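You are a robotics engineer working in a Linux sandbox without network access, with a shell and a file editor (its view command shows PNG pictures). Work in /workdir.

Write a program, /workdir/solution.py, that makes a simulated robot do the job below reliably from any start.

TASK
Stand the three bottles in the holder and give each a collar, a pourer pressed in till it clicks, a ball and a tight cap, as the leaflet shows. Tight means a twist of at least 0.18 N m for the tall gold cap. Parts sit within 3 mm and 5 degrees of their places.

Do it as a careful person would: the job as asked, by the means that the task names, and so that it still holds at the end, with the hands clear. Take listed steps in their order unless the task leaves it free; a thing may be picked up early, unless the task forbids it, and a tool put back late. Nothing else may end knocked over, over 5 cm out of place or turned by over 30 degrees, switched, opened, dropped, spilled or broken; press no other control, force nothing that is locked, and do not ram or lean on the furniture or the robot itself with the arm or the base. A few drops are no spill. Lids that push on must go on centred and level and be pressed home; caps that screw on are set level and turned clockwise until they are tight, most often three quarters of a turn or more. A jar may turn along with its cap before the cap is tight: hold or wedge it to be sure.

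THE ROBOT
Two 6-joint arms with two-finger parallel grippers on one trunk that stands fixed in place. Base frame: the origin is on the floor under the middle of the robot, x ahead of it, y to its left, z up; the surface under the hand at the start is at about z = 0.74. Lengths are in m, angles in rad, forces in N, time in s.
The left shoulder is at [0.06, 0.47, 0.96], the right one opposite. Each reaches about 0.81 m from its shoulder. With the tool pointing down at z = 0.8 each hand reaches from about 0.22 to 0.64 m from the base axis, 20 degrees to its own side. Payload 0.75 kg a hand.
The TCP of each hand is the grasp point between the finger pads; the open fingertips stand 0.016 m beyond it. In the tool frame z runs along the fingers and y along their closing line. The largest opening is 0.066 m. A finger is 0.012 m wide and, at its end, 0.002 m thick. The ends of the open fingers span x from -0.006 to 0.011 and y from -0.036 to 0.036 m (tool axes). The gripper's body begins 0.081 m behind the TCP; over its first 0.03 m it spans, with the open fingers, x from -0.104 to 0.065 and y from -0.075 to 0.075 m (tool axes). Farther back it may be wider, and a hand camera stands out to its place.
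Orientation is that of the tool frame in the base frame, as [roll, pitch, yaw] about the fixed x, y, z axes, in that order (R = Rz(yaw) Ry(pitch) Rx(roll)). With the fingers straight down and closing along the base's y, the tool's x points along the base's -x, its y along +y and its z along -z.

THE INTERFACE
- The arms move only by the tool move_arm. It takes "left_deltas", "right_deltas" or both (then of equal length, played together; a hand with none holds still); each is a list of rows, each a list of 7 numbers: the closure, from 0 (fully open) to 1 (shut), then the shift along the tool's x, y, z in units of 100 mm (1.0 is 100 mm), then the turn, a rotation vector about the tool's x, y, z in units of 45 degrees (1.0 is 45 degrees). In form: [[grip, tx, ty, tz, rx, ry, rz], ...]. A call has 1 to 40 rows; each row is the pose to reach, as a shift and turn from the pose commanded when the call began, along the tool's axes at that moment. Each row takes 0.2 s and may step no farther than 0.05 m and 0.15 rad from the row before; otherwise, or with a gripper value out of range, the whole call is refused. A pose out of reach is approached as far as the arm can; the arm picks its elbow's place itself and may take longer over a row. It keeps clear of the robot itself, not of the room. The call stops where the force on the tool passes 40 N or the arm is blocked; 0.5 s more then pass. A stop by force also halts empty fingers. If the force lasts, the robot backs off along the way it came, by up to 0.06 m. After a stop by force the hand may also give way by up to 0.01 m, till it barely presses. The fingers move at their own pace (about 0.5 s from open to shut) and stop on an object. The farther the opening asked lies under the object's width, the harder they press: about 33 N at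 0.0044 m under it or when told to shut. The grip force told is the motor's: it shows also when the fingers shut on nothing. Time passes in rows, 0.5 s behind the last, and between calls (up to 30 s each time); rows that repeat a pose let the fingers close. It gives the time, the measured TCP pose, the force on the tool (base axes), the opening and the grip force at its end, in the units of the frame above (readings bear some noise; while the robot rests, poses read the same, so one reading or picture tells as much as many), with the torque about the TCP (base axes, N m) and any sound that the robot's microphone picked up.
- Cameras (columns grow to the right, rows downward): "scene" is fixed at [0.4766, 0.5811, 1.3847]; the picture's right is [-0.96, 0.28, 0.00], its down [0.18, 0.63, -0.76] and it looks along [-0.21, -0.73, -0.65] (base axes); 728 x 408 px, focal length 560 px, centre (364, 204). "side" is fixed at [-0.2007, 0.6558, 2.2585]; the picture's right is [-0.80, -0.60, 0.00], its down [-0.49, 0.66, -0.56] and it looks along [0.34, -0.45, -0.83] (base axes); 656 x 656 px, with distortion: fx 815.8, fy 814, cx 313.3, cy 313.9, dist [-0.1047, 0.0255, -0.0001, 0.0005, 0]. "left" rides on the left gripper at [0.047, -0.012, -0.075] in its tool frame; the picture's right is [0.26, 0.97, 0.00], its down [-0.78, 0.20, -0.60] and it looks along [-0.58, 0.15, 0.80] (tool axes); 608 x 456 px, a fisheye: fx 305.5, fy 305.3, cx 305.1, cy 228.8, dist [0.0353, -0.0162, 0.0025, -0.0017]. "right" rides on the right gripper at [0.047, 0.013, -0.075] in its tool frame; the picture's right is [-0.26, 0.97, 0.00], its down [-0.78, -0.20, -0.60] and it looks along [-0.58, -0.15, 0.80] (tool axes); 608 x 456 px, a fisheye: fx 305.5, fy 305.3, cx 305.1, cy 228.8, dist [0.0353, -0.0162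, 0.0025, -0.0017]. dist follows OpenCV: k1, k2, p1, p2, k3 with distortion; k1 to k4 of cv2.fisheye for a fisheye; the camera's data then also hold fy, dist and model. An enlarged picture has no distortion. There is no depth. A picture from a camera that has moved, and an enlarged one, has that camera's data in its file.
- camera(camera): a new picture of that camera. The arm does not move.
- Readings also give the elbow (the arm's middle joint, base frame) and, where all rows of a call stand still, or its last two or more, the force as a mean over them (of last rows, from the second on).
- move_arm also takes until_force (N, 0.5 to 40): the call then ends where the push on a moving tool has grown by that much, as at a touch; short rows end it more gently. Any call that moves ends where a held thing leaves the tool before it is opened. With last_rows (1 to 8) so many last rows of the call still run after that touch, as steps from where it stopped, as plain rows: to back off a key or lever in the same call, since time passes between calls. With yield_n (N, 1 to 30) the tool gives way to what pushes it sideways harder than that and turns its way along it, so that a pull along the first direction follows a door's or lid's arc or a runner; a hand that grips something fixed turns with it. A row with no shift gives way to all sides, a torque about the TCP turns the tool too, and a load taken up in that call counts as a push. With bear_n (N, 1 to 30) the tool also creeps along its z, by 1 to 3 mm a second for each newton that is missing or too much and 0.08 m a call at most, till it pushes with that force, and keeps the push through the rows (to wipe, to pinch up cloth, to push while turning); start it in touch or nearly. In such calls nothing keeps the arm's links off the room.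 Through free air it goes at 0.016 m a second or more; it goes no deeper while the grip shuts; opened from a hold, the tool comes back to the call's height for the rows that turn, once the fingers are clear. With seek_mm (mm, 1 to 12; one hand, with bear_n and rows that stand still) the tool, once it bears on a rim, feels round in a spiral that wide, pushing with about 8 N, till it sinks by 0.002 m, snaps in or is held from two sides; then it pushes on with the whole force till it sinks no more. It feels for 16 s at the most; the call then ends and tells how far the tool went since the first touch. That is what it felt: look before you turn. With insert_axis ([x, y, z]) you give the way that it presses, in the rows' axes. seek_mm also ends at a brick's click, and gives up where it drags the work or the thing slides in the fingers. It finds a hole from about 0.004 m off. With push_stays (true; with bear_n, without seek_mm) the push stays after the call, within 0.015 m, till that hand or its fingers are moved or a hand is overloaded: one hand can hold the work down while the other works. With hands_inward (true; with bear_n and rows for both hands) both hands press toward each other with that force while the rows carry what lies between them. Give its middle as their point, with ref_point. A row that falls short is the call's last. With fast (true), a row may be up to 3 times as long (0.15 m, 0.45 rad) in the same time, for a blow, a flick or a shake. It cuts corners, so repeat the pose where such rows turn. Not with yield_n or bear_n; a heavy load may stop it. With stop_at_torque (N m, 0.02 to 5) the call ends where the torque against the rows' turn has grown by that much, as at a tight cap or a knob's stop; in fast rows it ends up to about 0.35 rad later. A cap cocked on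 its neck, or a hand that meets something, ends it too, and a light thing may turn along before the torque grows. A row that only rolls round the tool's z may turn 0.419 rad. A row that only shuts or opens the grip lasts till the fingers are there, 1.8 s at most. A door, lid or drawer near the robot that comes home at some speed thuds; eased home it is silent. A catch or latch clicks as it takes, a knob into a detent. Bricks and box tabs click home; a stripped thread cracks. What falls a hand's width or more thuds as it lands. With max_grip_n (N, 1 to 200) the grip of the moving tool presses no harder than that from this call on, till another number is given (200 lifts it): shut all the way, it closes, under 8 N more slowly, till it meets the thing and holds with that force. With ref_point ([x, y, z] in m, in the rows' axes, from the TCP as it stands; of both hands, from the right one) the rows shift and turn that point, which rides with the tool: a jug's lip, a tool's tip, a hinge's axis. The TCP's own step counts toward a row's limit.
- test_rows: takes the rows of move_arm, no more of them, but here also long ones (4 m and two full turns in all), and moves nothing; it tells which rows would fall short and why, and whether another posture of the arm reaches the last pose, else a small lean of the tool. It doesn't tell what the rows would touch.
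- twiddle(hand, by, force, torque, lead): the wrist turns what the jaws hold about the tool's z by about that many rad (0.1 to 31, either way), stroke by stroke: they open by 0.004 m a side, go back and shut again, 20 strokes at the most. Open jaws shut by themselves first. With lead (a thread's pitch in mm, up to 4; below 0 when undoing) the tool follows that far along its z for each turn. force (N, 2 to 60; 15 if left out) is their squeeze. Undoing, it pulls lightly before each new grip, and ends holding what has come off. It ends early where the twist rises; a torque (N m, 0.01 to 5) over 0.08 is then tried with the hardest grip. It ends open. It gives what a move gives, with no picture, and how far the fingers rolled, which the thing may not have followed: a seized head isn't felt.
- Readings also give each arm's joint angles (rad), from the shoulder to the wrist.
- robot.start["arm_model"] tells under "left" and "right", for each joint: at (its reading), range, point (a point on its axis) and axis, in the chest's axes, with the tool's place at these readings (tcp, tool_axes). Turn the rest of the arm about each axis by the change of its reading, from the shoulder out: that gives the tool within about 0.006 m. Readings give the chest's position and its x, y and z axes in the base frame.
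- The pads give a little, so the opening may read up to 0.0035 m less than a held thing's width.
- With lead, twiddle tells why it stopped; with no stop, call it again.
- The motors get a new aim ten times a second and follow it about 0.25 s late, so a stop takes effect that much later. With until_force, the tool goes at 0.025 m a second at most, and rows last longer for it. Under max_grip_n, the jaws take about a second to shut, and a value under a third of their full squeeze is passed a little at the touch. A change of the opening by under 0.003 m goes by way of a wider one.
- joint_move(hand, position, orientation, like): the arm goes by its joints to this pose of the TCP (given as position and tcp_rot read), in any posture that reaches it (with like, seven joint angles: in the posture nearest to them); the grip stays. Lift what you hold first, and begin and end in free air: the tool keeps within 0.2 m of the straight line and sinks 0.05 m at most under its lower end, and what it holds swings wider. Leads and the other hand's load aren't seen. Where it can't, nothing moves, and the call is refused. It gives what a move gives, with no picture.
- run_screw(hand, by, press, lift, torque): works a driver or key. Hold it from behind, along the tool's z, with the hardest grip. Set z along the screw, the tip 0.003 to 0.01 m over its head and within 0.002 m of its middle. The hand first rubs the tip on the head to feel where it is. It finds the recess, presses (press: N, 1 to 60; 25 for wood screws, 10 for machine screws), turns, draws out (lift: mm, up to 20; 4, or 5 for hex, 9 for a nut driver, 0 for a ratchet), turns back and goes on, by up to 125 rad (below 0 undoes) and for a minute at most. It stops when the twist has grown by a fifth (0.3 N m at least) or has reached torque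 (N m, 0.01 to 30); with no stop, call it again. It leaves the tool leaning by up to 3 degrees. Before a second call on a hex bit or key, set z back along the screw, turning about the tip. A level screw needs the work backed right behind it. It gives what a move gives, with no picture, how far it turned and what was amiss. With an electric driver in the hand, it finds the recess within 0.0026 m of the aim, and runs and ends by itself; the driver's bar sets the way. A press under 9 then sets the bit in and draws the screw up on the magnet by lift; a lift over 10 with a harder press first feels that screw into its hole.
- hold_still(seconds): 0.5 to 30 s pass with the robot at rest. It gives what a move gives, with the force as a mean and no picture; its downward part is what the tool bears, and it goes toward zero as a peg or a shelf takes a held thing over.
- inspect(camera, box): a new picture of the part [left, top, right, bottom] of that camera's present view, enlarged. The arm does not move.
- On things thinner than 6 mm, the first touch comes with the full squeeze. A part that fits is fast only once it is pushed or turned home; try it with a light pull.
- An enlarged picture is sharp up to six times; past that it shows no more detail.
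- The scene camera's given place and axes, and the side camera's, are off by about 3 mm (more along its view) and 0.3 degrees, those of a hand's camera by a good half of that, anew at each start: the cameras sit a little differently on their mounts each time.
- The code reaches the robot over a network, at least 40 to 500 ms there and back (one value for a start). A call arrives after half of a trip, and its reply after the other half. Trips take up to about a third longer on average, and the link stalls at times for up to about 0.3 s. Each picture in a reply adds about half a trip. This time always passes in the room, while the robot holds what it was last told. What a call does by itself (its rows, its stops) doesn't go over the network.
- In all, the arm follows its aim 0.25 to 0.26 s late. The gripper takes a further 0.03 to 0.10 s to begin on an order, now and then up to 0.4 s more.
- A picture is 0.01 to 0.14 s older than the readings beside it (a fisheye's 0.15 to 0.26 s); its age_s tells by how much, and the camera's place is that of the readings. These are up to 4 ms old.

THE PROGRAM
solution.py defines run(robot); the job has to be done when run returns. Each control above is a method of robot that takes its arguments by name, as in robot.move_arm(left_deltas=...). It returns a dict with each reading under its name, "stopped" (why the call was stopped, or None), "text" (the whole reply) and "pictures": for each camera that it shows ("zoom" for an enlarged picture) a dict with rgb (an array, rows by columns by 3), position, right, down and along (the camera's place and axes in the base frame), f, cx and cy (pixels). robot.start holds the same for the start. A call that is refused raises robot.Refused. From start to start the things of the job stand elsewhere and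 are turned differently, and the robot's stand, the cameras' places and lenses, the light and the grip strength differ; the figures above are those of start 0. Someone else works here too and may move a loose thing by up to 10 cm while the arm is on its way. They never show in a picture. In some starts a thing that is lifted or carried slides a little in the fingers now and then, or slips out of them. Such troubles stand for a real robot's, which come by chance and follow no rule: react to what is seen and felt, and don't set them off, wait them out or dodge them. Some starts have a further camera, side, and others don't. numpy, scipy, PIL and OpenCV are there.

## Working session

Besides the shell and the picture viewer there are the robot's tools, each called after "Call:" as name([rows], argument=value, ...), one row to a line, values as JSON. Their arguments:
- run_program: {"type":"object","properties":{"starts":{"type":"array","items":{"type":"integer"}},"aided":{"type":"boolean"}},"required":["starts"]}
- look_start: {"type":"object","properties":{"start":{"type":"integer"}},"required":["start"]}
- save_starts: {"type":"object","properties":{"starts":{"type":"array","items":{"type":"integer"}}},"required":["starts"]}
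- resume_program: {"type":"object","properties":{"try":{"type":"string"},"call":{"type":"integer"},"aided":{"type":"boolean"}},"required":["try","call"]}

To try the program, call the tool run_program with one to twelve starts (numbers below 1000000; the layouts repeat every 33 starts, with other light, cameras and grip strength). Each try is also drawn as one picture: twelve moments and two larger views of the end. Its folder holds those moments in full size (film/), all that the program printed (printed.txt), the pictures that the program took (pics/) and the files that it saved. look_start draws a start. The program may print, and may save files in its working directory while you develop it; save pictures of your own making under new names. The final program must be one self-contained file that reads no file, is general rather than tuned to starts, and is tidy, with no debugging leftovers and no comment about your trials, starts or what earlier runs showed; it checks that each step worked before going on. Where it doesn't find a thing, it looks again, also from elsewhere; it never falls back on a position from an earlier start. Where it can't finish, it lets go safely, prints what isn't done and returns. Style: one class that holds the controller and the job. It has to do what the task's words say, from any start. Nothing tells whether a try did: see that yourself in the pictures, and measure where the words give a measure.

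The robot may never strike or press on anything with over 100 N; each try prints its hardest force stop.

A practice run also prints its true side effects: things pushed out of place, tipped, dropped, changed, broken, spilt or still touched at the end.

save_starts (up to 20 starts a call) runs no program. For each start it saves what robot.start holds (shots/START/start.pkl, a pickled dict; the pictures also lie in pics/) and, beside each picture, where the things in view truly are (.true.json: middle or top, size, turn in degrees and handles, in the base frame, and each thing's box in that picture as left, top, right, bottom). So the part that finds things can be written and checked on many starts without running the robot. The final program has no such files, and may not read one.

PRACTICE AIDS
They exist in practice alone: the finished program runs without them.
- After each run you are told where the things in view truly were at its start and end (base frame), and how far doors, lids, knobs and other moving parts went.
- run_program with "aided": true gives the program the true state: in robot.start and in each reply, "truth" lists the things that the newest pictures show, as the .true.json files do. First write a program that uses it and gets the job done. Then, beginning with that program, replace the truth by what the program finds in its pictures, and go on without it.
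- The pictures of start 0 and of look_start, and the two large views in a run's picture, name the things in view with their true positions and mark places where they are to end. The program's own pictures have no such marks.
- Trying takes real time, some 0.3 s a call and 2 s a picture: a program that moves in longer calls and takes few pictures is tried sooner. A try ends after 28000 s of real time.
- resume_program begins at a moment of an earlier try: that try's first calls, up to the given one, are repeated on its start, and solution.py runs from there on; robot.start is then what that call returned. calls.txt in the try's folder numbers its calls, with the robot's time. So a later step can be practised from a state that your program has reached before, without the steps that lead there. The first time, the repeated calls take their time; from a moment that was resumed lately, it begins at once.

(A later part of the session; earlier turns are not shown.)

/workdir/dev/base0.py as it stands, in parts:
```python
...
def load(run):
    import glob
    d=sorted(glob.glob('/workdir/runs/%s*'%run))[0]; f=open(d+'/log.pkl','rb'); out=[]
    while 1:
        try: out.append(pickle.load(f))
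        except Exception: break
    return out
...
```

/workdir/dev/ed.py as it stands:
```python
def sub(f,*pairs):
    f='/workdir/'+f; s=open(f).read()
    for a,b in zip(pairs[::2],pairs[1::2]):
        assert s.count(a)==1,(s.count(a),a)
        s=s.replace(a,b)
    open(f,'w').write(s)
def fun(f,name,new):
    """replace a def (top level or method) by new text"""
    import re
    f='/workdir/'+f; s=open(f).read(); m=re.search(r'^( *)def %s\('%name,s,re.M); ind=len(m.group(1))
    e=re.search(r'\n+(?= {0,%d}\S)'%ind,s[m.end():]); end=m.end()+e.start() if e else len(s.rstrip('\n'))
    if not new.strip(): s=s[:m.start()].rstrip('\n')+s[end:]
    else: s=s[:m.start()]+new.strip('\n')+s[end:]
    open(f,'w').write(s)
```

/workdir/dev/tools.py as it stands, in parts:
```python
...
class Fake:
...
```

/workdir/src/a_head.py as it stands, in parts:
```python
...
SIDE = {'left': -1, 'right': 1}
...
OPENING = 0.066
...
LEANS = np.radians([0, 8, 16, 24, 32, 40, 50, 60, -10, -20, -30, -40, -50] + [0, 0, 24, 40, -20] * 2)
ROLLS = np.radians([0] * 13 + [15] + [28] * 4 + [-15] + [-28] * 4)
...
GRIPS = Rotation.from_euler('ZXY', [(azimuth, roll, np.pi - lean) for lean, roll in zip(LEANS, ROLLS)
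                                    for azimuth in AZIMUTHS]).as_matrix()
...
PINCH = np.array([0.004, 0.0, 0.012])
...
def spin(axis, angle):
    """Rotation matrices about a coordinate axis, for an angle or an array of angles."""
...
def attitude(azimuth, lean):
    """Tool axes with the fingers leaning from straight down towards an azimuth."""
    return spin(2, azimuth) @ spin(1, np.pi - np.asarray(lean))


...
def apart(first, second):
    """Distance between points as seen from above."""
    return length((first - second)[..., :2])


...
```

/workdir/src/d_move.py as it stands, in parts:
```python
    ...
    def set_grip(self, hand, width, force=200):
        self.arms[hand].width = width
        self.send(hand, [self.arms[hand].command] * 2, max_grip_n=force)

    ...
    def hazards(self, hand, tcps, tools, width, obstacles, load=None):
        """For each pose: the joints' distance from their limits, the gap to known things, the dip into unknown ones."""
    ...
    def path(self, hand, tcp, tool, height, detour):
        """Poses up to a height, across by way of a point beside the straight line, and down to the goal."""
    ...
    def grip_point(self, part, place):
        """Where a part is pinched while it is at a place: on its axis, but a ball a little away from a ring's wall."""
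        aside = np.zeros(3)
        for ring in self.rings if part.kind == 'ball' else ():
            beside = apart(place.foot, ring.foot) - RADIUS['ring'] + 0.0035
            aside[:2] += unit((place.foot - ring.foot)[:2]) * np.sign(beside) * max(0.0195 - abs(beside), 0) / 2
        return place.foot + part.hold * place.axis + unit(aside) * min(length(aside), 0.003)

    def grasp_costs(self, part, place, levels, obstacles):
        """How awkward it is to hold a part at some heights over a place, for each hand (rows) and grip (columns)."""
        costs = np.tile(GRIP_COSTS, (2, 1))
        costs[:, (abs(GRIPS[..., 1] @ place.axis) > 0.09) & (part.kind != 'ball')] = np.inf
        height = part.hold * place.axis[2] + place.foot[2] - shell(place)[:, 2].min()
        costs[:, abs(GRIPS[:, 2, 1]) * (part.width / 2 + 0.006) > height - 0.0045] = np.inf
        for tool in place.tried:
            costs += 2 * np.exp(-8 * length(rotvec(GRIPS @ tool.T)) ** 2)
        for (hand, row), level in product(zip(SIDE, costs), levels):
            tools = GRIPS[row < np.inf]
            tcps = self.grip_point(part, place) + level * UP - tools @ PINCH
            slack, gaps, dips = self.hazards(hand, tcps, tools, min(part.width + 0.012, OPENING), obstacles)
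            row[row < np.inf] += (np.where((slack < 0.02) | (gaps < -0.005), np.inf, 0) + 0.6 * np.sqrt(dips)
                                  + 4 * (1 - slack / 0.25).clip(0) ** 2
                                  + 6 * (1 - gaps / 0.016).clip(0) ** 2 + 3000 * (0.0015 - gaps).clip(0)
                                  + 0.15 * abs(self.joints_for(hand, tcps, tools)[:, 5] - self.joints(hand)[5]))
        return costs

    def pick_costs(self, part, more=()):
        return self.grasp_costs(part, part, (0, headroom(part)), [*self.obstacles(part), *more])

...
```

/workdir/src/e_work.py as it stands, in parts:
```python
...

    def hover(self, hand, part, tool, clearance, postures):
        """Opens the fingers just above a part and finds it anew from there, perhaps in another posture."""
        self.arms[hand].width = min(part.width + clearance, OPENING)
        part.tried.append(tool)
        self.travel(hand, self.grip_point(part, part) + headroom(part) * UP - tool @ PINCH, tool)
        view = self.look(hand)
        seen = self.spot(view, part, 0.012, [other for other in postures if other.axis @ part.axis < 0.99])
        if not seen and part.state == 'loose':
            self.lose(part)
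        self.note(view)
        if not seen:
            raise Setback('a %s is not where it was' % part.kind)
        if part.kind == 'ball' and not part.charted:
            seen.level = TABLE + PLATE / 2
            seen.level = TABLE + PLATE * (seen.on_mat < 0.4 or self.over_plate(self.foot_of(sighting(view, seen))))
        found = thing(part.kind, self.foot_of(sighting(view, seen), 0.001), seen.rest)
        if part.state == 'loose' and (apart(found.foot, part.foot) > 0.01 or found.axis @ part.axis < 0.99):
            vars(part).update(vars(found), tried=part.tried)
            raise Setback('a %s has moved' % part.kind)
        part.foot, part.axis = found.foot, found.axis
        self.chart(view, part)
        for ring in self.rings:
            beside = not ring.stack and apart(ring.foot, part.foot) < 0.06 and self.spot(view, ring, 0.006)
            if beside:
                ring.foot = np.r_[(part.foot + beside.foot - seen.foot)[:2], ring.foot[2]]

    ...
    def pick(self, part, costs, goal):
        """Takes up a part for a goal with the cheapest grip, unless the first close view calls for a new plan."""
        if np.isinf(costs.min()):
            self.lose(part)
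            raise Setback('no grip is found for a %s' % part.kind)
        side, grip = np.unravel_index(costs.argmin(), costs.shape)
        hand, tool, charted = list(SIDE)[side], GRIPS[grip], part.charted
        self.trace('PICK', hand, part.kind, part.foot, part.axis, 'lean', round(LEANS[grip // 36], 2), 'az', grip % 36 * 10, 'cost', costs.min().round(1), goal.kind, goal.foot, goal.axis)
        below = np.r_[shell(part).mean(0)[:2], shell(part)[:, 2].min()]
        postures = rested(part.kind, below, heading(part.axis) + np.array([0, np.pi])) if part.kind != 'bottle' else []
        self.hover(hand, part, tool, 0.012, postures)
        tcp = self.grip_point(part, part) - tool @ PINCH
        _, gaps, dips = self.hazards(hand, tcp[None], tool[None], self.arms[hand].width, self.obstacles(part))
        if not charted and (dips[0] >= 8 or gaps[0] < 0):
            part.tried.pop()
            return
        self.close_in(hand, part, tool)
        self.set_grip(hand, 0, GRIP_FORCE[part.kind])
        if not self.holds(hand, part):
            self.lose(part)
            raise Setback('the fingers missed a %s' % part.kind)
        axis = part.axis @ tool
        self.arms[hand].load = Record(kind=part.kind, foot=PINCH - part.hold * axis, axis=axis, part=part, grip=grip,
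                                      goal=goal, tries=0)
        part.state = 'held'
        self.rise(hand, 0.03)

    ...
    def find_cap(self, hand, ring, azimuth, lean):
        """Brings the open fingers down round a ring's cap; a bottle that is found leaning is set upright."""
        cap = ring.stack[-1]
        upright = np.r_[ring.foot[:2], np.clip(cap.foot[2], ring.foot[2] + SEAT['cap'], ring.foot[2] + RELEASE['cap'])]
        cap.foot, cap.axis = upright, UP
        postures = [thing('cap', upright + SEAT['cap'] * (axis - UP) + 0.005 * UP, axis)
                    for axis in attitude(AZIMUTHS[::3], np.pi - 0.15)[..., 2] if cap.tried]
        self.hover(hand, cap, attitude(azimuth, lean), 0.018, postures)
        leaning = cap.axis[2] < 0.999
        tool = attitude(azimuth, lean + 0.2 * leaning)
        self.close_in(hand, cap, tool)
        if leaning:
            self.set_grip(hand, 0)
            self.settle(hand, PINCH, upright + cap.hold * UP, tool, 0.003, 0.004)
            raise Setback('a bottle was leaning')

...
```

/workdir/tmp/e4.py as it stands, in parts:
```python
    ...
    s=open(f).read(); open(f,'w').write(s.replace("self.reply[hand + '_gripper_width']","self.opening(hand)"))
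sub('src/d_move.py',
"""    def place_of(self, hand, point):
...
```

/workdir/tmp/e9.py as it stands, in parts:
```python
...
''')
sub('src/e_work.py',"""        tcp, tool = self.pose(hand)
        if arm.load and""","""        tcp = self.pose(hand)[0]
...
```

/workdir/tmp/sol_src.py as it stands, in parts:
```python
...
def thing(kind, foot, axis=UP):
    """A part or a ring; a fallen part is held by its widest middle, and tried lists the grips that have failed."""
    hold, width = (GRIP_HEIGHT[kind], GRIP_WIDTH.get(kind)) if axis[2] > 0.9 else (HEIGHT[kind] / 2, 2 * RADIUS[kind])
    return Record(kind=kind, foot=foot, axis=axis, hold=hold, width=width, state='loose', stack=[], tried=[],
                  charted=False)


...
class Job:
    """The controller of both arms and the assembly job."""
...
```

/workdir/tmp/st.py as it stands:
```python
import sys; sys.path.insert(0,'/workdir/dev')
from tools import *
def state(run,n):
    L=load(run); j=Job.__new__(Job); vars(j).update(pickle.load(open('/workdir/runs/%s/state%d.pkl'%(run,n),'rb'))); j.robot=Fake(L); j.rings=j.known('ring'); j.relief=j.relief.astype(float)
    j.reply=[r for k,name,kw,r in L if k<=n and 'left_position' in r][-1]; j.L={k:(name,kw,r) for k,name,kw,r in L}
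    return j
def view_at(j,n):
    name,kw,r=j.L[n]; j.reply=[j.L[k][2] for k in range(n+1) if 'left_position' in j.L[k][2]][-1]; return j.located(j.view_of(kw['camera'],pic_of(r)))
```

```bash
cd /workdir && cat > tmp/e10.py <<'EOF'
import sys,re,glob; sys.path.insert(0,'/workdir/dev')
from ed import *
sub('src/d_move.py',"""    def grasp_costs(self, part, place, levels, obstacles):
""","""    def gape(self, part, place):
        \"\"\"How far the fingers open round a part at a place; for a ball by a ring's wall there is less room.\"\"\"
        walled = part.kind == 'ball' and any(0.012 < apart(place.foot, ring.foot) < 0.055 for ring in self.rings)
        return min(part.width + (0.006 if walled else 0.012), OPENING)

    def grasp_costs(self, part, place, levels, obstacles):
""","min(part.width + 0.012, OPENING), obstacles)","self.gape(part, place), obstacles)")
sub('src/e_work.py',"def hover(self, hand, part, tool, clearance, postures):","def hover(self, hand, part, tool, width, postures):",
"self.arms[hand].width = min(part.width + clearance, OPENING)","self.arms[hand].width = width",
"self.hover(hand, part, tool, 0.012, postures)","self.hover(hand, part, tool, self.gape(part, part), postures)",
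"attitude(azimuth, lean), 0.018, postures)","attitude(azimuth, lean), cap.width + 0.018, postures)")
EOF
python tmp/e10.py; cat > tmp/bm.py <<'EOF'
from st import *
j=Job(Fake(load('011_start0'))); r=float(sys.argv[1])/1e3
for x,y in ((.31,-.29),(.31,-.1),(.36,-.15),(.36,-.008),(.41,-.2),(.41,-.1),(.41,-.008),(.41,.042),(.46,-.15),(.46,-.06),(.46,-.008)):
    ring=thing('ring',np.array([x,y,.746])); j.rings=[ring,thing('ring',ring.foot+[0,.092,0]),thing('ring',ring.foot-[0,.092,0])]; out=[]
    for h in range(0,360,45):
        b=thing('ball',ring.foot+spin(2,np.radians(h+3))@[r,0,0]); j.things=j.rings+[b]; c=j.pick_costs(b); s,g=np.unravel_index(c.argmin(),c.shape)
        tool=GRIPS[g]; hand=list(SIDE)[s]; gap=j.hazards(hand,(j.grip_point(b,b)-tool@PINCH)[None],tool[None],j.gape(b,b),j.rings)[1][0]
        out.append('%3.0f %s%3d/%3d g%+.0f'%(c.min(),hand[0],round(np.degrees(LEANS[g//36])),round(np.degrees(ROLLS[g//36])),gap*1e3) if np.isfinite(c.min()) else 'inf'.ljust(16))
    print('%.2f %5.2f'%(x,y),'|'.join(out))
EOF
cd tmp; python bm.py 23.6
```

```text
0.31 -0.29  12 r 40/  0 g+2| 22 r-10/  0 g-1| 11 r 32/  0 g+1| 11 r 32/  0 g+2| 12 r 32/  0 g+1| 12 r-20/  0 g+1| 11 r 32/  0 g+1| 10 r 32/  0 g+2
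0.31 -0.10  10 r 32/  0 g+1| 17 r-20/  0 g+1| 12 r 40/  0 g+2| 10 r 32/  0 g+2| 11 r 32/  0 g+1| 11 r-20/  0 g+1| 11 r 32/  0 g+1| 10 l 32/  0 g+2
0.36 -0.15  10 r 32/  0 g+1| 20 r 16/  0 g-1| 11 r 32/  0 g+1| 10 r 32/  0 g+2| 11 r 32/  0 g+1| 11 r-20/  0 g+1| 11 r 32/  0 g+1| 10 r 32/  0 g+2
0.36 -0.01  10 l 32/  0 g+1| 15 r 24/  0 g+0| 11 r 32/  0 g+1| 11 r 32/  0 g+2| 15 r-20/  0 g+1| 10 l 32/  0 g+2| 11 l 32/  0 g+1| 12 r 32/  0 g+2
0.41 -0.20  11 r 40/  0 g+2| 16 r-20/  0 g+1| 11 r 32/  0 g+1| 11 r 32/  0 g+2| 11 r 32/  0 g+1| 12 r-20/  0 g+1| 11 r 32/  0 g+1| 10 r 32/  0 g+2
0.41 -0.10  10 r 32/  0 g+1| 17 r 24/  0 g+0| 11 r 32/  0 g+1| 10 r 32/  0 g+2| 12 r-20/  0 g+1| 12 r-20/  0 g+1| 13 r-20/  0 g+1| 10 r 32/  0 g+2
0.41 -0.01  10 r 32/  0 g+1| 14 r 24/  0 g+0| 11 r 32/  0 g+1| 14 r-20/  0 g+1| 21 r  0/ 15 g-2| 14 l 32/  0 g+2| 11 l 32/  0 g+1| 11 l 32/  0 g+2
0.41  0.04  10 l 32/  0 g+1| 10 r 32/  0 g+2| 11 r 32/  0 g+1| 18 l-10/  0 g-1| 18 l-20/  0 g-0| 10 l 32/  0 g+2| 11 l 32/  0 g+1| 13 l-20/  0 g+1
0.46 -0.15  10 r 32/  0 g+1| 12 r-20/  0 g+1| 11 r 32/  0 g+1| 10 r 32/  0 g+2| 12 r-20/  0 g+1| 12 r-20/  0 g+1| 12 r-20/  0 g+1| 10 r 32/  0 g+2
0.46 -0.06  10 r 32/  0 g+1| 14 r 24/  0 g+0| 11 r 32/  0 g+1| 14 r-20/  0 g+1| 21 r-10/  0 g-1| 22 r  0/  0 g-3| 15 l 40/  0 g+1| 12 l 40/  0 g+2
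0.46 -0.01  11 r 32/  0 g+1| 11 r 32/  0 g+2| 11 r 32/  0 g+1| 23 r  0/ 15 g-2| 23 r  0/ 15 g-2| 23 l  0/-15 g-2| 12 l 32/  0 g+1| 10 l 32/  0 g+2
```

```bash
cd /workdir; wc -l src/*.py; cat src/e_work.py
```

```text
  365 src/a_head.py
  131 src/b_see.py
  171 src/c_job.py
  310 src/d_move.py
  493 src/e_work.py
    4 src/z_run.py
 1474 total

    def full_holder(self):
        return [thing('bottle', ring.foot) for ring in self.rings]

    def free_spot(self, part, costs, ring):
        """A clear spot on the mat that suits the grips with these costs, and from which the part can reach a ring.

        A fallen part is stood up there by a quarter turn; if no grip allows that, it is laid down so that one will.
        The spot keeps off the ways along which bottles are still to be carried.
        """
        room = cv2.distanceTransform((self.relief == 0).astype(np.uint8), cv2.DIST_L2, 3) * MAP_CELL
        for other, end in product(self.obstacles(part), (0, 0.5, 1)):
            berth = RADIUS[other.kind] + 0.5 * HEIGHT[part.kind] * (other.axis[2] < 0.9)
            room = np.minimum(room, apart(MAP, other.foot + end * HEIGHT[other.kind] * other.axis) - berth)
        standing, headings, options = thing(part.kind, part.foot), AZIMUTHS[::6] if part.axis[2] < 0.9 else [], []
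        onward = matching(self.place_costs(standing, ring), standing, ring)
        traffic = np.reshape([np.linspace(bottle.foot, self.rings[1].foot, 9)
                              for bottle in self.known('bottle') if bottle is not part], (-1, 3))
        for point in product(np.linspace(0.26, 0.554, 8), np.linspace(-0.43, 0.242, 17), [TABLE]):
            standing, *lying = rested(part.kind, np.array(point), headings, np.pi / 2)[:len(headings) + 1]
            for spot in (standing, *lying):
                spare = lookup(room, (shell(spot)[:, :2] - MAP[0, 0, :2]) / MAP_CELL).min()
                if spare < 0.012:
                    break
                there = (self.place_costs(part, spot) + 40 * max(0.05 - spare, 0)
                         + 20 * (0.15 - apart(traffic, spot.foot).min(initial=0.15)))
                if spot is standing:
                    upright = there = there + (self.pick_costs(spot, self.full_holder()) + onward).min()
                else:
                    there += (there + matching(upright, spot, standing)).min() + 5
                options.append((costs + matching(there, part, spot), spot))
        return min(options, key=lambda option: option[0].min(), default=(costs + np.inf, None))

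    def next_move(self, kind):
        """Chooses a part and its goal; returns them with the costs of each hand and grip.

        Fallen parts come first, and so do those that the bottles would shut in; both go to a free spot.
        """
        rings = [ring for ring in self.rings if len(ring.stack) == ORDER.index(kind)]
        for part in self.known(*ORDER):
            ring = min(rings, key=lambda ring: apart(ring.foot, part.foot))
            shut_in = (kind == 'bottle' != part.kind and apart(ring.foot, part.foot) < 0.12
                       and self.pick_costs(part, self.full_holder()).min() > self.pick_costs(part).min() + 5)
            if part.axis[2] < 0.9 or shut_in:
                return (part, *self.free_spot(part, self.pick_costs(part), ring))
        parts = self.known(kind)
        picks = np.array([self.pick_costs(part) + [[0.5 * (hand != self.hand)] for hand in SIDE] for part in parts])
        costs = picks[:, None] + [matching(self.place_costs(parts[0], ring), parts[0], ring) for ring in rings]
        direct, relayed = costs.min((2, 3)), picks.min((1, 2))[:, None] + 9
        least = np.minimum(direct, relayed).clip(None, 99)
        pairs = min((list(zip(some, others)) for some in permutations(range(len(parts)))
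                     for others in permutations(range(len(rings)))), key=lambda pairs: sum(least[p] for p in pairs))
        i, j = min(pairs, key=lambda pair: least[pair])
        self.trace('plan', kind, least.round(1).tolist(), i, j)
        if direct[i, j] <= relayed[i, 0]:
            return parts[i], costs[i, j], rings[j]
        return (parts[i], *self.free_spot(parts[i], picks[i], rings[j]))

    def clearing_move(self, part):
        """The move that takes a neighbour away from a part that cannot be gripped; a bare bottle may leave its ring."""
        rings, point = self.rings, self.grip_point(part, part)
        movable = self.known(*ORDER) + [ring.stack[0] for ring in rings if len(ring.stack) == 1]
        for other in sorted(movable, key=lambda other: apart(other.foot, point) - 0.6 * HEIGHT[other.kind]):
            if other is not part and apart(other.foot, point) < 0.6 * HEIGHT[other.kind] + 0.05:
                ring = min(rings, key=lambda ring: apart(ring.foot, other.foot))
                costs, spot = self.free_spot(other, self.pick_costs(other), ring)
                if np.isfinite(costs.min()) and apart(spot.foot, other.foot) > 0.05:
                    if other.state == 'fitted':
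                        ring.stack.pop().state = 'loose'
                    return other, costs, spot
        return None

    def plan_delivery(self, hand, load):
        """The tool axes for setting a load down; one that keeps missing its goal goes to the mat, for a new grip."""
        side, load.tries = list(SIDE).index(hand), load.tries + 1
        held = np.full((2, len(GRIPS)), np.inf)
        held[side, load.grip] = 0
        costs = self.place_costs(load.part, load.goal)
        if load.tries % 4 == 0 or np.isinf((held + matching(costs, load.part, load.goal)).min()):
            ring = min(self.rings, key=lambda ring: apart(ring.foot, load.goal.foot))
            load.goal = self.free_spot(load.part, held, ring)[1] or load.goal
            costs = self.place_costs(load.part, load.goal)
        tool = GRIPS[np.argmax(costs[side] == matching(costs, load.part, load.goal)[side, load.grip])]
        if load.kind == 'ball':
            load.foot, load.axis = load.foot + RADIUS['ball'] * (load.axis - tool[2]), tool[2]
        return swing(tool @ load.axis, load.goal.axis) @ tool

    def stroke_range(self, ring):
        """The hand and lean that can turn a ring's cap farthest in one stroke, with the first and last azimuth."""
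        options, steps = [], np.linspace(2.9, -2.9, 59)
        for hand, lean in product(SIDE, LEANS[:5]):
            azimuths = heading(ring.foot - SHOULDER[hand]) + steps
            tools = attitude(azimuths, lean)
            tcps = ring.foot + (RELEASE['cap'] + GRIP_HEIGHT['cap']) * UP - tools @ PINCH
            slack, gaps, dips = self.hazards(hand, tcps, tools, 0.05, self.obstacles(ring, *ring.stack))
            blocked = steps[(slack < 0.03) | (gaps < 0.004) | (dips > 3)]
            reach = min([2.9, *(blocked[blocked >= 0] - 0.1)]), max([-2.9, *(blocked[blocked <= 0] + 0.1)])
            options.append((reach[0] - reach[1] - 3 * lean, hand, lean, *(azimuths[29] + np.array(reach))))
        self.trace('strokes', max(options))
        return max(options)[1:]

    # Finding

    def survey(self):
        """Looks over the table with both hands, calibrates them and lists what stands there."""
        for hand, arm in self.arms.items():
            if arm.command is None:
                self.jump(hand, PARKING[hand], attitude(0, 0))
        views = []
        for hand, poses in LOOKOUTS.items():
            for *tcp, azimuth, lean in poses:
                self.travel(hand, np.array(tcp), attitude(azimuth, lean))
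                views.append(self.look(hand))
        groups = sorted(self.interpret(views), key=lambda group: -sum(sight.score for sight in group.sights))
        for group in groups:
            self.trace('group', group.kind, group.foot, len(group.sights), group.sights[0].score)
            crowded = any(apart(part.foot, group.foot) < 0.8 * (RADIUS[part.kind] + RADIUS[group.kind])
                          for part in self.known(*ORDER))
            if group.kind == 'ring' or len(self.known(group.kind)) < 3 and not crowded:
                self.things.append(thing(group.kind, group.foot))
        self.relief[:] = 0.28
        for view in views:
            self.carve(self.located(view))

    def holder_found(self):
        """Whether three rings have been seen in a row; any others are then struck off."""
        for first, middle, last in permutations(self.known('ring'), 3):
            if (not self.rings and apart(first.foot + last.foot, 2 * middle.foot) < 0.016
                    and abs(apart(first.foot, last.foot) - 2 * RING_PITCH) < 0.012):
                self.rings = [first, middle, last]
                self.things = [one for one in self.things if one.kind != 'ring'] + self.rings
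        return bool(self.rings)

    def overlook(self, point, turn):
        """Looks down on a point of the table with the nearer hand, turned aside by an angle."""
        hand = min(SIDE, key=lambda hand: apart(point, SHOULDER[hand]) - 0.1 * (hand == self.hand))
        tools = attitude(heading(point - SHOULDER[hand]) + turn, np.linspace(-0.35, 0.35, 5))
        tcp = np.clip(point + 0.05 * tools[2, :, 0], [0.28, -0.7, TABLE + 0.24], [0.52, 0.5, TABLE + 0.24])
        tcps = self.within_reach(hand, tcp, tools)
        choice = np.argmax(self.hazards(hand, tcps, tools, OPENING, [])[0].clip(None, 0.01))
        self.arms[hand].width = OPENING
        self.travel(hand, tcps[choice], tools[choice])
        view = self.look(hand)
        self.note(view)
        self.carve(view)

    def search(self, found, near, count=36):
        """Looks over the table, outward from a point and from changing sides, until found tells so."""
        points = [np.array([x, y, TABLE]) for x in (0.28, 0.45, 0.62) for y in np.linspace(-0.62, 0.4, 7)]
        points = [near] * 3 + sorted(points, key=lambda point: apart(point, near))
        for number, point in enumerate((2 * points)[:count]):
            if not found():
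                self.overlook(point, (0, 1.5, -1.5)[(number + number // len(points)) % 3])
        return found()

    # Working

    def lose(self, part, near=None):
        """Strikes a part off the list, so that it is looked for anew."""
        part.state, self.last_seen = 'lost', part.foot if near is None else near

    def over_plate(self, point):
        first, middle, last = (ring.foot for ring in self.rings[:3])
        return all(abs((point - middle) @ spin(2, heading(last - first)))[:2] < np.array(PLATE_SIZE) / 2 + 0.003)

    def hover(self, hand, part, tool, width, postures):
        """Opens the fingers just above a part and finds it anew from there, perhaps in another posture."""
        self.arms[hand].width = width
        part.tried.append(tool)
        self.travel(hand, self.grip_point(part, part) + headroom(part) * UP - tool @ PINCH, tool)
        view = self.look(hand)
        seen = self.spot(view, part, 0.012, [other for other in postures if other.axis @ part.axis < 0.99])
        if not seen and part.state == 'loose':
            self.lose(part)
        self.note(view)
        if not seen:
            raise Setback('a %s is not where it was' % part.kind)
        if part.kind == 'ball' and not part.charted:
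            seen.level = TABLE + PLATE / 2
            seen.level = TABLE + PLATE * (seen.on_mat < 0.4 or self.over_plate(self.foot_of(sighting(view, seen))))
        found = thing(part.kind, self.foot_of(sighting(view, seen), 0.001), seen.rest)
        if part.state == 'loose' and (apart(found.foot, part.foot) > 0.01 or found.axis @ part.axis < 0.99):
            vars(part).update(vars(found), tried=part.tried)
            raise Setback('a %s has moved' % part.kind)
        part.foot, part.axis = found.foot, found.axis
        self.chart(view, part)
        for ring in self.rings:
            beside = not ring.stack and apart(ring.foot, part.foot) < 0.06 and self.spot(view, ring, 0.006)
            if beside:
                ring.foot = np.r_[(part.foot + beside.foot - seen.foot)[:2], ring.foot[2]]

    def close_in(self, hand, part, tool):
        """Brings the open fingers down round a part, measures it between them and centres them on it."""
        point = self.grip_point(part, part)
        rise = self.place_of(hand, PINCH)[2] - point[2]
        self.settle(hand, PINCH, point + rise * UP, tool, 0.002, 0.004)
        self.follow(hand, [(point + left * UP - tool @ PINCH, tool) for left in (rise - 0.008, rise / 2, 0.007, 0.004)])
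        view = self.look(hand)
        seen = self.spot(view, part, 0.004, lenient=True)
        if not seen or apart(self.grip_point(part, seen), point) > 0.006:
            raise Setback('a %s is not between the fingers' % part.kind)
        part.foot, part.axis = self.foot_of(sighting(view, seen), 0.002), seen.rest
        leeway = 0.0012 if HEIGHT[part.kind] < 0.03 else 0.002
        self.settle(hand, PINCH, self.grip_point(part, part), tool, 0.0012, leeway)

    def sweep(self, ball, ring, other):
        """Rolls a ball out of the waist between two rings, where no grip fits, with the shut fingertips."""
        waist = heading(other.foot - ring.foot)
        angles = waist + np.sign(wrapped(heading(ball.foot - ring.foot) - waist)) * np.linspace(-0.5, 0.6, 23)
        points, options = spin(2, angles) @ [RING_PITCH / 2, 0, 0.013], []
        for hand, turn, lean in product(SIDE, (-1, 1), (0, 0.15, -0.15)):
            tools = attitude(angles + turn * np.pi / 2, lean)
            slack, gaps, _ = self.hazards(hand, ring.foot + points - tools @ PINCH, tools, 0,
                                          self.obstacles(ball, ring, other))
            options.append((min(slack.min(), 10 * gaps.min(), 0.15) - 0.1 * abs(lean), hand, tools))
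        _, hand, tools = max(options, key=lambda option: option[0])
        self.arms[hand].width = OPENING
        self.travel(hand, ring.foot + points[0] + 0.04 * UP - tools[0] @ PINCH, tools[0])
        view = self.look(hand)
        seen = self.spot(view, ring)
        points += self.foot_of(sighting(view, seen), 0.002) if seen else ring.foot
        self.set_grip(hand, 0.0005)
        for number in (0, 5):
            self.settle(hand, PINCH, points[number], tools[number], 0.001, 0.001)
        for point, tool in zip(points[6:], tools[6:]):
            self.follow(hand, [(point - tool @ PINCH, tool)], push=0)
        self.trace('settle', hand, points[-1] - self.place_of(hand, PINCH))
        self.lose(ball, points[-1])
        raise Setback('a ball had to be rolled out from between the rings')

    def holds(self, hand, part):
        return abs(self.opening(hand) - part.width + 0.001) < 0.0045

    def let_go(self, hand, part):
        self.press(hand, 0)
        self.set_grip(hand, min(part.width + 0.014, OPENING))
        self.arms[hand].load = None

    def pick(self, part, costs, goal):
        """Takes up a part for a goal with the cheapest grip, unless the first close view calls for a new plan."""
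        if np.isinf(costs.min()):
            self.lose(part)
            raise Setback('no grip is found for a %s' % part.kind)
        side, grip = np.unravel_index(costs.argmin(), costs.shape)
        hand, tool, charted = list(SIDE)[side], GRIPS[grip], part.charted
        self.trace('PICK', hand, part.kind, part.foot, part.axis, 'lean', round(LEANS[grip // 36], 2), 'az', grip % 36 * 10, 'cost', costs.min().round(1), goal.kind, goal.foot, goal.axis)
        below = np.r_[shell(part).mean(0)[:2], shell(part)[:, 2].min()]
        postures = rested(part.kind, below, heading(part.axis) + np.array([0, np.pi])) if part.kind != 'bottle' else []
        self.hover(hand, part, tool, self.gape(part, part), postures)
        tcp = self.grip_point(part, part) - tool @ PINCH
        _, gaps, dips = self.hazards(hand, tcp[None], tool[None], self.arms[hand].width, self.obstacles(part))
        if not charted and (dips[0] >= 8 or gaps[0] < 0):
            part.tried.pop()
            return
        self.close_in(hand, part, tool)
        self.set_grip(hand, 0, GRIP_FORCE[part.kind])
        if not self.holds(hand, part):
            self.lose(part)
            raise Setback('the fingers missed a %s' % part.kind)
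        axis = part.axis @ tool
        self.arms[hand].load = Record(kind=part.kind, foot=PINCH - part.hold * axis, axis=axis, part=part, grip=grip,
                                      goal=goal, tries=0)
        part.state = 'held'
        self.rise(hand, 0.03)

    def deliver(self, hand):
        """Brings the part in a hand over its goal, lines it up by sight and sets it down."""
        load = self.arms[hand].load
        tool = self.plan_delivery(hand, load)
        kind, part, goal = load.kind, load.part, load.goal
        goal.tried.append(tool)
        self.trace('DELIVER', hand, kind, goal.kind, goal.foot, 'az', round(np.degrees(azimuth_of(tool))))
        entry, release, base = (ENTRY[kind], RELEASE[kind], goal.foot) if goal.kind == 'ring' else (0.002, 0, goal.foot)
        above = base + (entry + 0.012) * UP - tool @ load.foot
        if goal.kind == 'ring':
            target = [goal, *goal.stack][(0, 1, 1, 3, 3)[ORDER.index(kind)]]
            self.travel(hand, self.vantage(hand, above, tool, target), tool)
            view = self.look(hand)
            if not goal.stack:
                self.check_empty(view, load)
            seen = self.spot(view, target)
            if not seen or not load.seen:
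                raise Setback('a %s is not seen together with its %s' % (kind, target.kind))
            base = base + self.foot_of(sighting(view, seen), 0.001 if goal.stack else 0.004) - target.foot
        else:
            self.travel(hand, above + 0.02 * UP, tool)
            self.look(hand)
        tool, start = swing(tool @ load.axis, goal.axis) @ tool, base + (entry + 0.005) * UP
        self.travel(hand, start + 0.001 * UP - tool @ load.foot, tool, 0)
        self.settle(hand, load.foot, start, tool, 0.0006 if goal.stack else 0.001)
        self.trace('true', base)
        left = self.lower(hand, load.foot, base[2] + release)
        if kind == 'pourer' and goal.stack and left < 0.009:
            left = 0 if self.click(hand) else np.inf
        if left > 0.005:
            raise Setback('a %s did not go in' % kind)
        self.let_go(hand, part)
        part.foot, part.axis, goal.tried = goal.foot + release * UP, goal.axis, []
        rise = headroom(part) + (0.018 if kind == 'collar' else 0.003)
        vars(part).update(vars(thing(kind, part.foot, part.axis)))
        if goal.kind == 'ring':
            part.state = 'fitted'
            goal.stack.append(part)
        self.rise(hand, rise, 1)
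        self.trace('true', base)
        if kind == 'ball' and goal.stack:
            self.check_ball(hand, goal)

    def check_empty(self, view, load):
        """Sends a bottle back to the mat if a part lies in the ring that it is meant for."""
        self.note(view)
        if any(apart(part.foot, load.goal.foot) < RADIUS['bottle'] for part in self.known(*ORDER)):
            load.tries = 3
            raise Setback('a ring is not empty')

    def click(self, hand):
        """Presses on a pourer, harder each time, until it is heard to snap in."""
        self.set_grip(hand, 0)
        for force in (6, 12, 18, 24):
            self.press(hand, force)
            if 'snap' in self.heard or 'click' in self.heard:
                return True
        return False

    def check_ball(self, hand, ring):
        ball = ring.stack[-1]
        ball.foot = ring.foot + SEAT['ball'] * UP
        seen = self.spot(self.look(hand), ball, 0.004)
        if not seen or seen.colour < COLOUR_SHARE['ball'] or apart(seen.foot, ball.foot) > 0.007:
            self.lose(ring.stack.pop())
            raise Setback('a ball is not in its pourer')

    def turn_cap(self, hand, cap, lean, azimuths, tilts, push):
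        """Carries the fingers round a cap, tilting its bottle to the side as given; returns the twist felt."""
        count = int(max(abs(azimuths[1] - azimuths[0]) / 0.13, abs(tilts[1] - tilts[0]) / 0.025)) + 2
        azimuths, tilts = np.linspace(*azimuths, count), np.linspace(*tilts, count)
        tips = rotation(np.outer(tilts, unit((cap.foot - SHOULDER[hand]) * [1, 1, 0])))
        base, tools = np.r_[cap.foot[:2], TABLE + PLATE], tips @ attitude(azimuths, lean)
        points = base + tips @ (middle_of(cap) - base) + np.outer(0.5 * RADIUS['bottle'] * tilts, UP)
        self.follow(hand, list(zip(points - tools @ PINCH, tools))[1:], 0, push)
        joints = self.joints(hand)
        twist = (STIFFNESS[5] * SIDE[hand] * (self.arms[hand].command - joints)[5]
                 - np.array(self.reply[hand + '_wrist_torque']) @ forward(hand, joints)[1][:, 2]) / 2
        self.trace('turn', hand, cap, azimuths[-1], tilts[-1], twist, push)
        return twist

    def regrip(self, hand, cap, lean, azimuths):
        """Takes a new hold of a cap, farther back, and bears on it."""
        if not self.arms[hand].width:
            self.let_go(hand, cap)
        self.turn_cap(hand, cap, lean, azimuths, (0, 0), None)
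        self.settle(hand, PINCH, middle_of(cap), attitude(azimuths[1], lean), 0.002)
        self.set_grip(hand, 0)
        if not self.holds(hand, cap):
            raise Setback('the fingers missed a cap')
        self.press(hand, 5)

    def wedge(self, hand, cap, lean, azimuth):
        """Tilts a bottle until it jams in its ring, turns the cap on and rights the bottle; returns the twist felt.

        It turns on a little after the twist is firm, but not once the fingers begin to roll off the cap.
        """
        tilt, twists, width = 0, [0], self.opening(hand)
        try:
            while (len(twists) < 20 and max(twists) < 1.5 * FIRM_TWIST and max(twists[:-5], default=0) < FIRM_TWIST
                   and self.opening(hand) > width - 0.0015):
                further = np.clip(tilt + 0.012 * (max(twists) < 1.2 * FIRM_TWIST), 0.14, 0.2)
                twists.append(self.turn_cap(hand, cap, lean, (azimuth, azimuth - 0.07), (tilt, further), 5))
                azimuth, tilt = azimuth - 0.07, further
        finally:
            self.turn_cap(hand, cap, lean, (azimuth, azimuth), (tilt, 0), 3)
        return max(twists)

    def find_cap(self, hand, ring, azimuth, lean):
        """Brings the open fingers down round a ring's cap; a bottle that is found leaning is set upright."""
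        cap = ring.stack[-1]
        upright = np.r_[ring.foot[:2], np.clip(cap.foot[2], ring.foot[2] + SEAT['cap'], ring.foot[2] + RELEASE['cap'])]
        cap.foot, cap.axis = upright, UP
        postures = [thing('cap', upright + SEAT['cap'] * (axis - UP) + 0.005 * UP, axis)
                    for axis in attitude(AZIMUTHS[::3], np.pi - 0.15)[..., 2] if cap.tried]
        self.hover(hand, cap, attitude(azimuth, lean), cap.width + 0.018, postures)
        leaning = cap.axis[2] < 0.999
        tool = attitude(azimuth, lean + 0.2 * leaning)
        self.close_in(hand, cap, tool)
        if leaning:
            self.set_grip(hand, 0)
            self.settle(hand, PINCH, upright + cap.hold * UP, tool, 0.003, 0.004)
            raise Setback('a bottle was leaning')

    def tighten(self, ring):
        """Runs a cap down its thread, then wedges the bottle in its ring and turns on until the twist is firm."""
        cap = ring.stack[-1]
        hand, lean, first, last = self.stroke_range(ring)
        middle = azimuth = (first + last) / 2
        self.find_cap(hand, ring, middle, lean)
        seat = ring.foot[2] + SEAT['cap']
        left = THREAD_LENGTH if len(cap.tried) == 1 else min((cap.foot[2] - seat) / THREAD_LEAD + 3, THREAD_LENGTH)
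        while left > 0:
            stroke = min(left, first - last)
            self.regrip(hand, cap, lean, (azimuth, last + stroke))
            cap.foot = np.r_[cap.foot[:2], max(cap.foot[2] - stroke * THREAD_LEAD, seat)]
            self.turn_cap(hand, cap, lean, (last + stroke, last), (0, 0), 7)
            azimuth, left = last, left - stroke
        start = min(first, middle + 0.6)
        self.regrip(hand, cap, lean, (azimuth, start))
        twist = self.wedge(hand, cap, lean, start)
        self.let_go(hand, cap)
        self.rise(hand, 0.042, 2)
        seen = self.spot(self.look(hand), cap)
        self.trace('true', ring.foot)
        if twist < FIRM_TWIST or not seen or apart(seen.foot, ring.foot) > 0.008 or seen.foot[2] > seat + 0.0045:
            raise Setback('a cap is not tight and straight yet')
        cap.state = 'tight'

    def undone(self):
        """What the job still lacks."""
        if not self.rings:
            return ['the holder is not found']
        return (['place %d lacks its %s' % (number, ', '.join(ORDER[len(ring.stack):]))
                 for number, ring in enumerate(self.rings, 1) if len(ring.stack) < len(ORDER)]
                + ['a cap is not tight' for part in self.things if part.kind == 'cap' and part.state == 'fitted'])

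    def advance(self):
        """Takes the job's next step; tells whether there was one that could be taken."""
        if not self.sightings:
            self.survey()
        if not self.rings:
            if not self.search(self.holder_found, np.array([0.4, 0, TABLE])):
                return False
            self.last_seen = self.rings[1].foot
        rings, self.heard = self.rings, ''
        slack = [ring for ring in rings for cap in ring.stack[4:] if cap.state != 'tight' and len(cap.tried) < 8]
        due = [kind for level, kind in enumerate(ORDER)
               if kind not in self.used_up and any(len(ring.stack) == level for ring in rings)]
        caught = [(ball, ring, other) for ball in self.known('ball') for ring, other in permutations(rings, 2)
                  if apart(ball.foot, (ring.foot + other.foot) / 2) < 0.024 and not ring.stack + other.stack
                  and apart(ball.foot, ring.foot) < apart(ball.foot, other.foot) < 0.8 * RING_PITCH]
        if self.arms[self.hand].load:
            self.deliver(self.hand)
        elif self.last_seen is not None:
            self.search(lambda: not self.missing(), self.last_seen, 24)
            self.last_seen = None
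        elif caught:
            self.sweep(*caught[0])
        elif slack:
            self.tighten(slack[0])
        elif not due:
            return False
        elif self.search(lambda: self.known(due[0]), rings[1].foot):
            part, costs, goal = self.next_move(due[0])
            self.pick(*(np.isinf(costs.min()) and self.clearing_move(part) or (part, costs, goal)))
        else:
            self.used_up.add(due[0])
        return True

    def recover(self):
        """After a setback: gives up a part that is gone, lifts the hand clear and makes its command known again."""
        hand, arm = self.hand, self.arms[self.hand]
        tcp = self.pose(hand)[0]
        if arm.load and self.opening(hand) < 0.005:
            self.lose(arm.load.part, (tcp + arm.load.part.foot) / 2)
            arm.load = None
        if not arm.load and not arm.width:
            self.press(hand, 0)
            self.set_grip(hand, min(self.opening(hand) + 0.014, OPENING))
        arm.drag *= 0.5
        self.rise(hand, min(0.04, TABLE + 0.28 - tcp[2]))
        if arm.stopped:
            self.jump(hand, *self.pose(hand))

    def withdraw(self):
        """Sets down what is still in the hand and parks the arm."""
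        load = self.arms[self.hand].load
        if load:
            load.tries = 3
            self.deliver(self.hand)
        self.park()

    def run(self):
        setbacks, shaken, working = 0, False, True
        while (working or self.hand) and setbacks < 44:
            try:
                if shaken and self.hand:
                    self.recover()
                shaken = False
                working = working and setbacks < 40 and self.advance() and bool(self.undone())
                if not working:
                    self.withdraw()
            except (Setback, ValueError, self.robot.Refused) as setback:
                print('Trying again: %s.' % setback)
                self.trace('SETBACK', setback)
                setbacks, shaken = setbacks + 1, True
        print('Not done: %s.' % '; '.join(self.undone()) if self.undone() else 'All three bottles are finished.')
```

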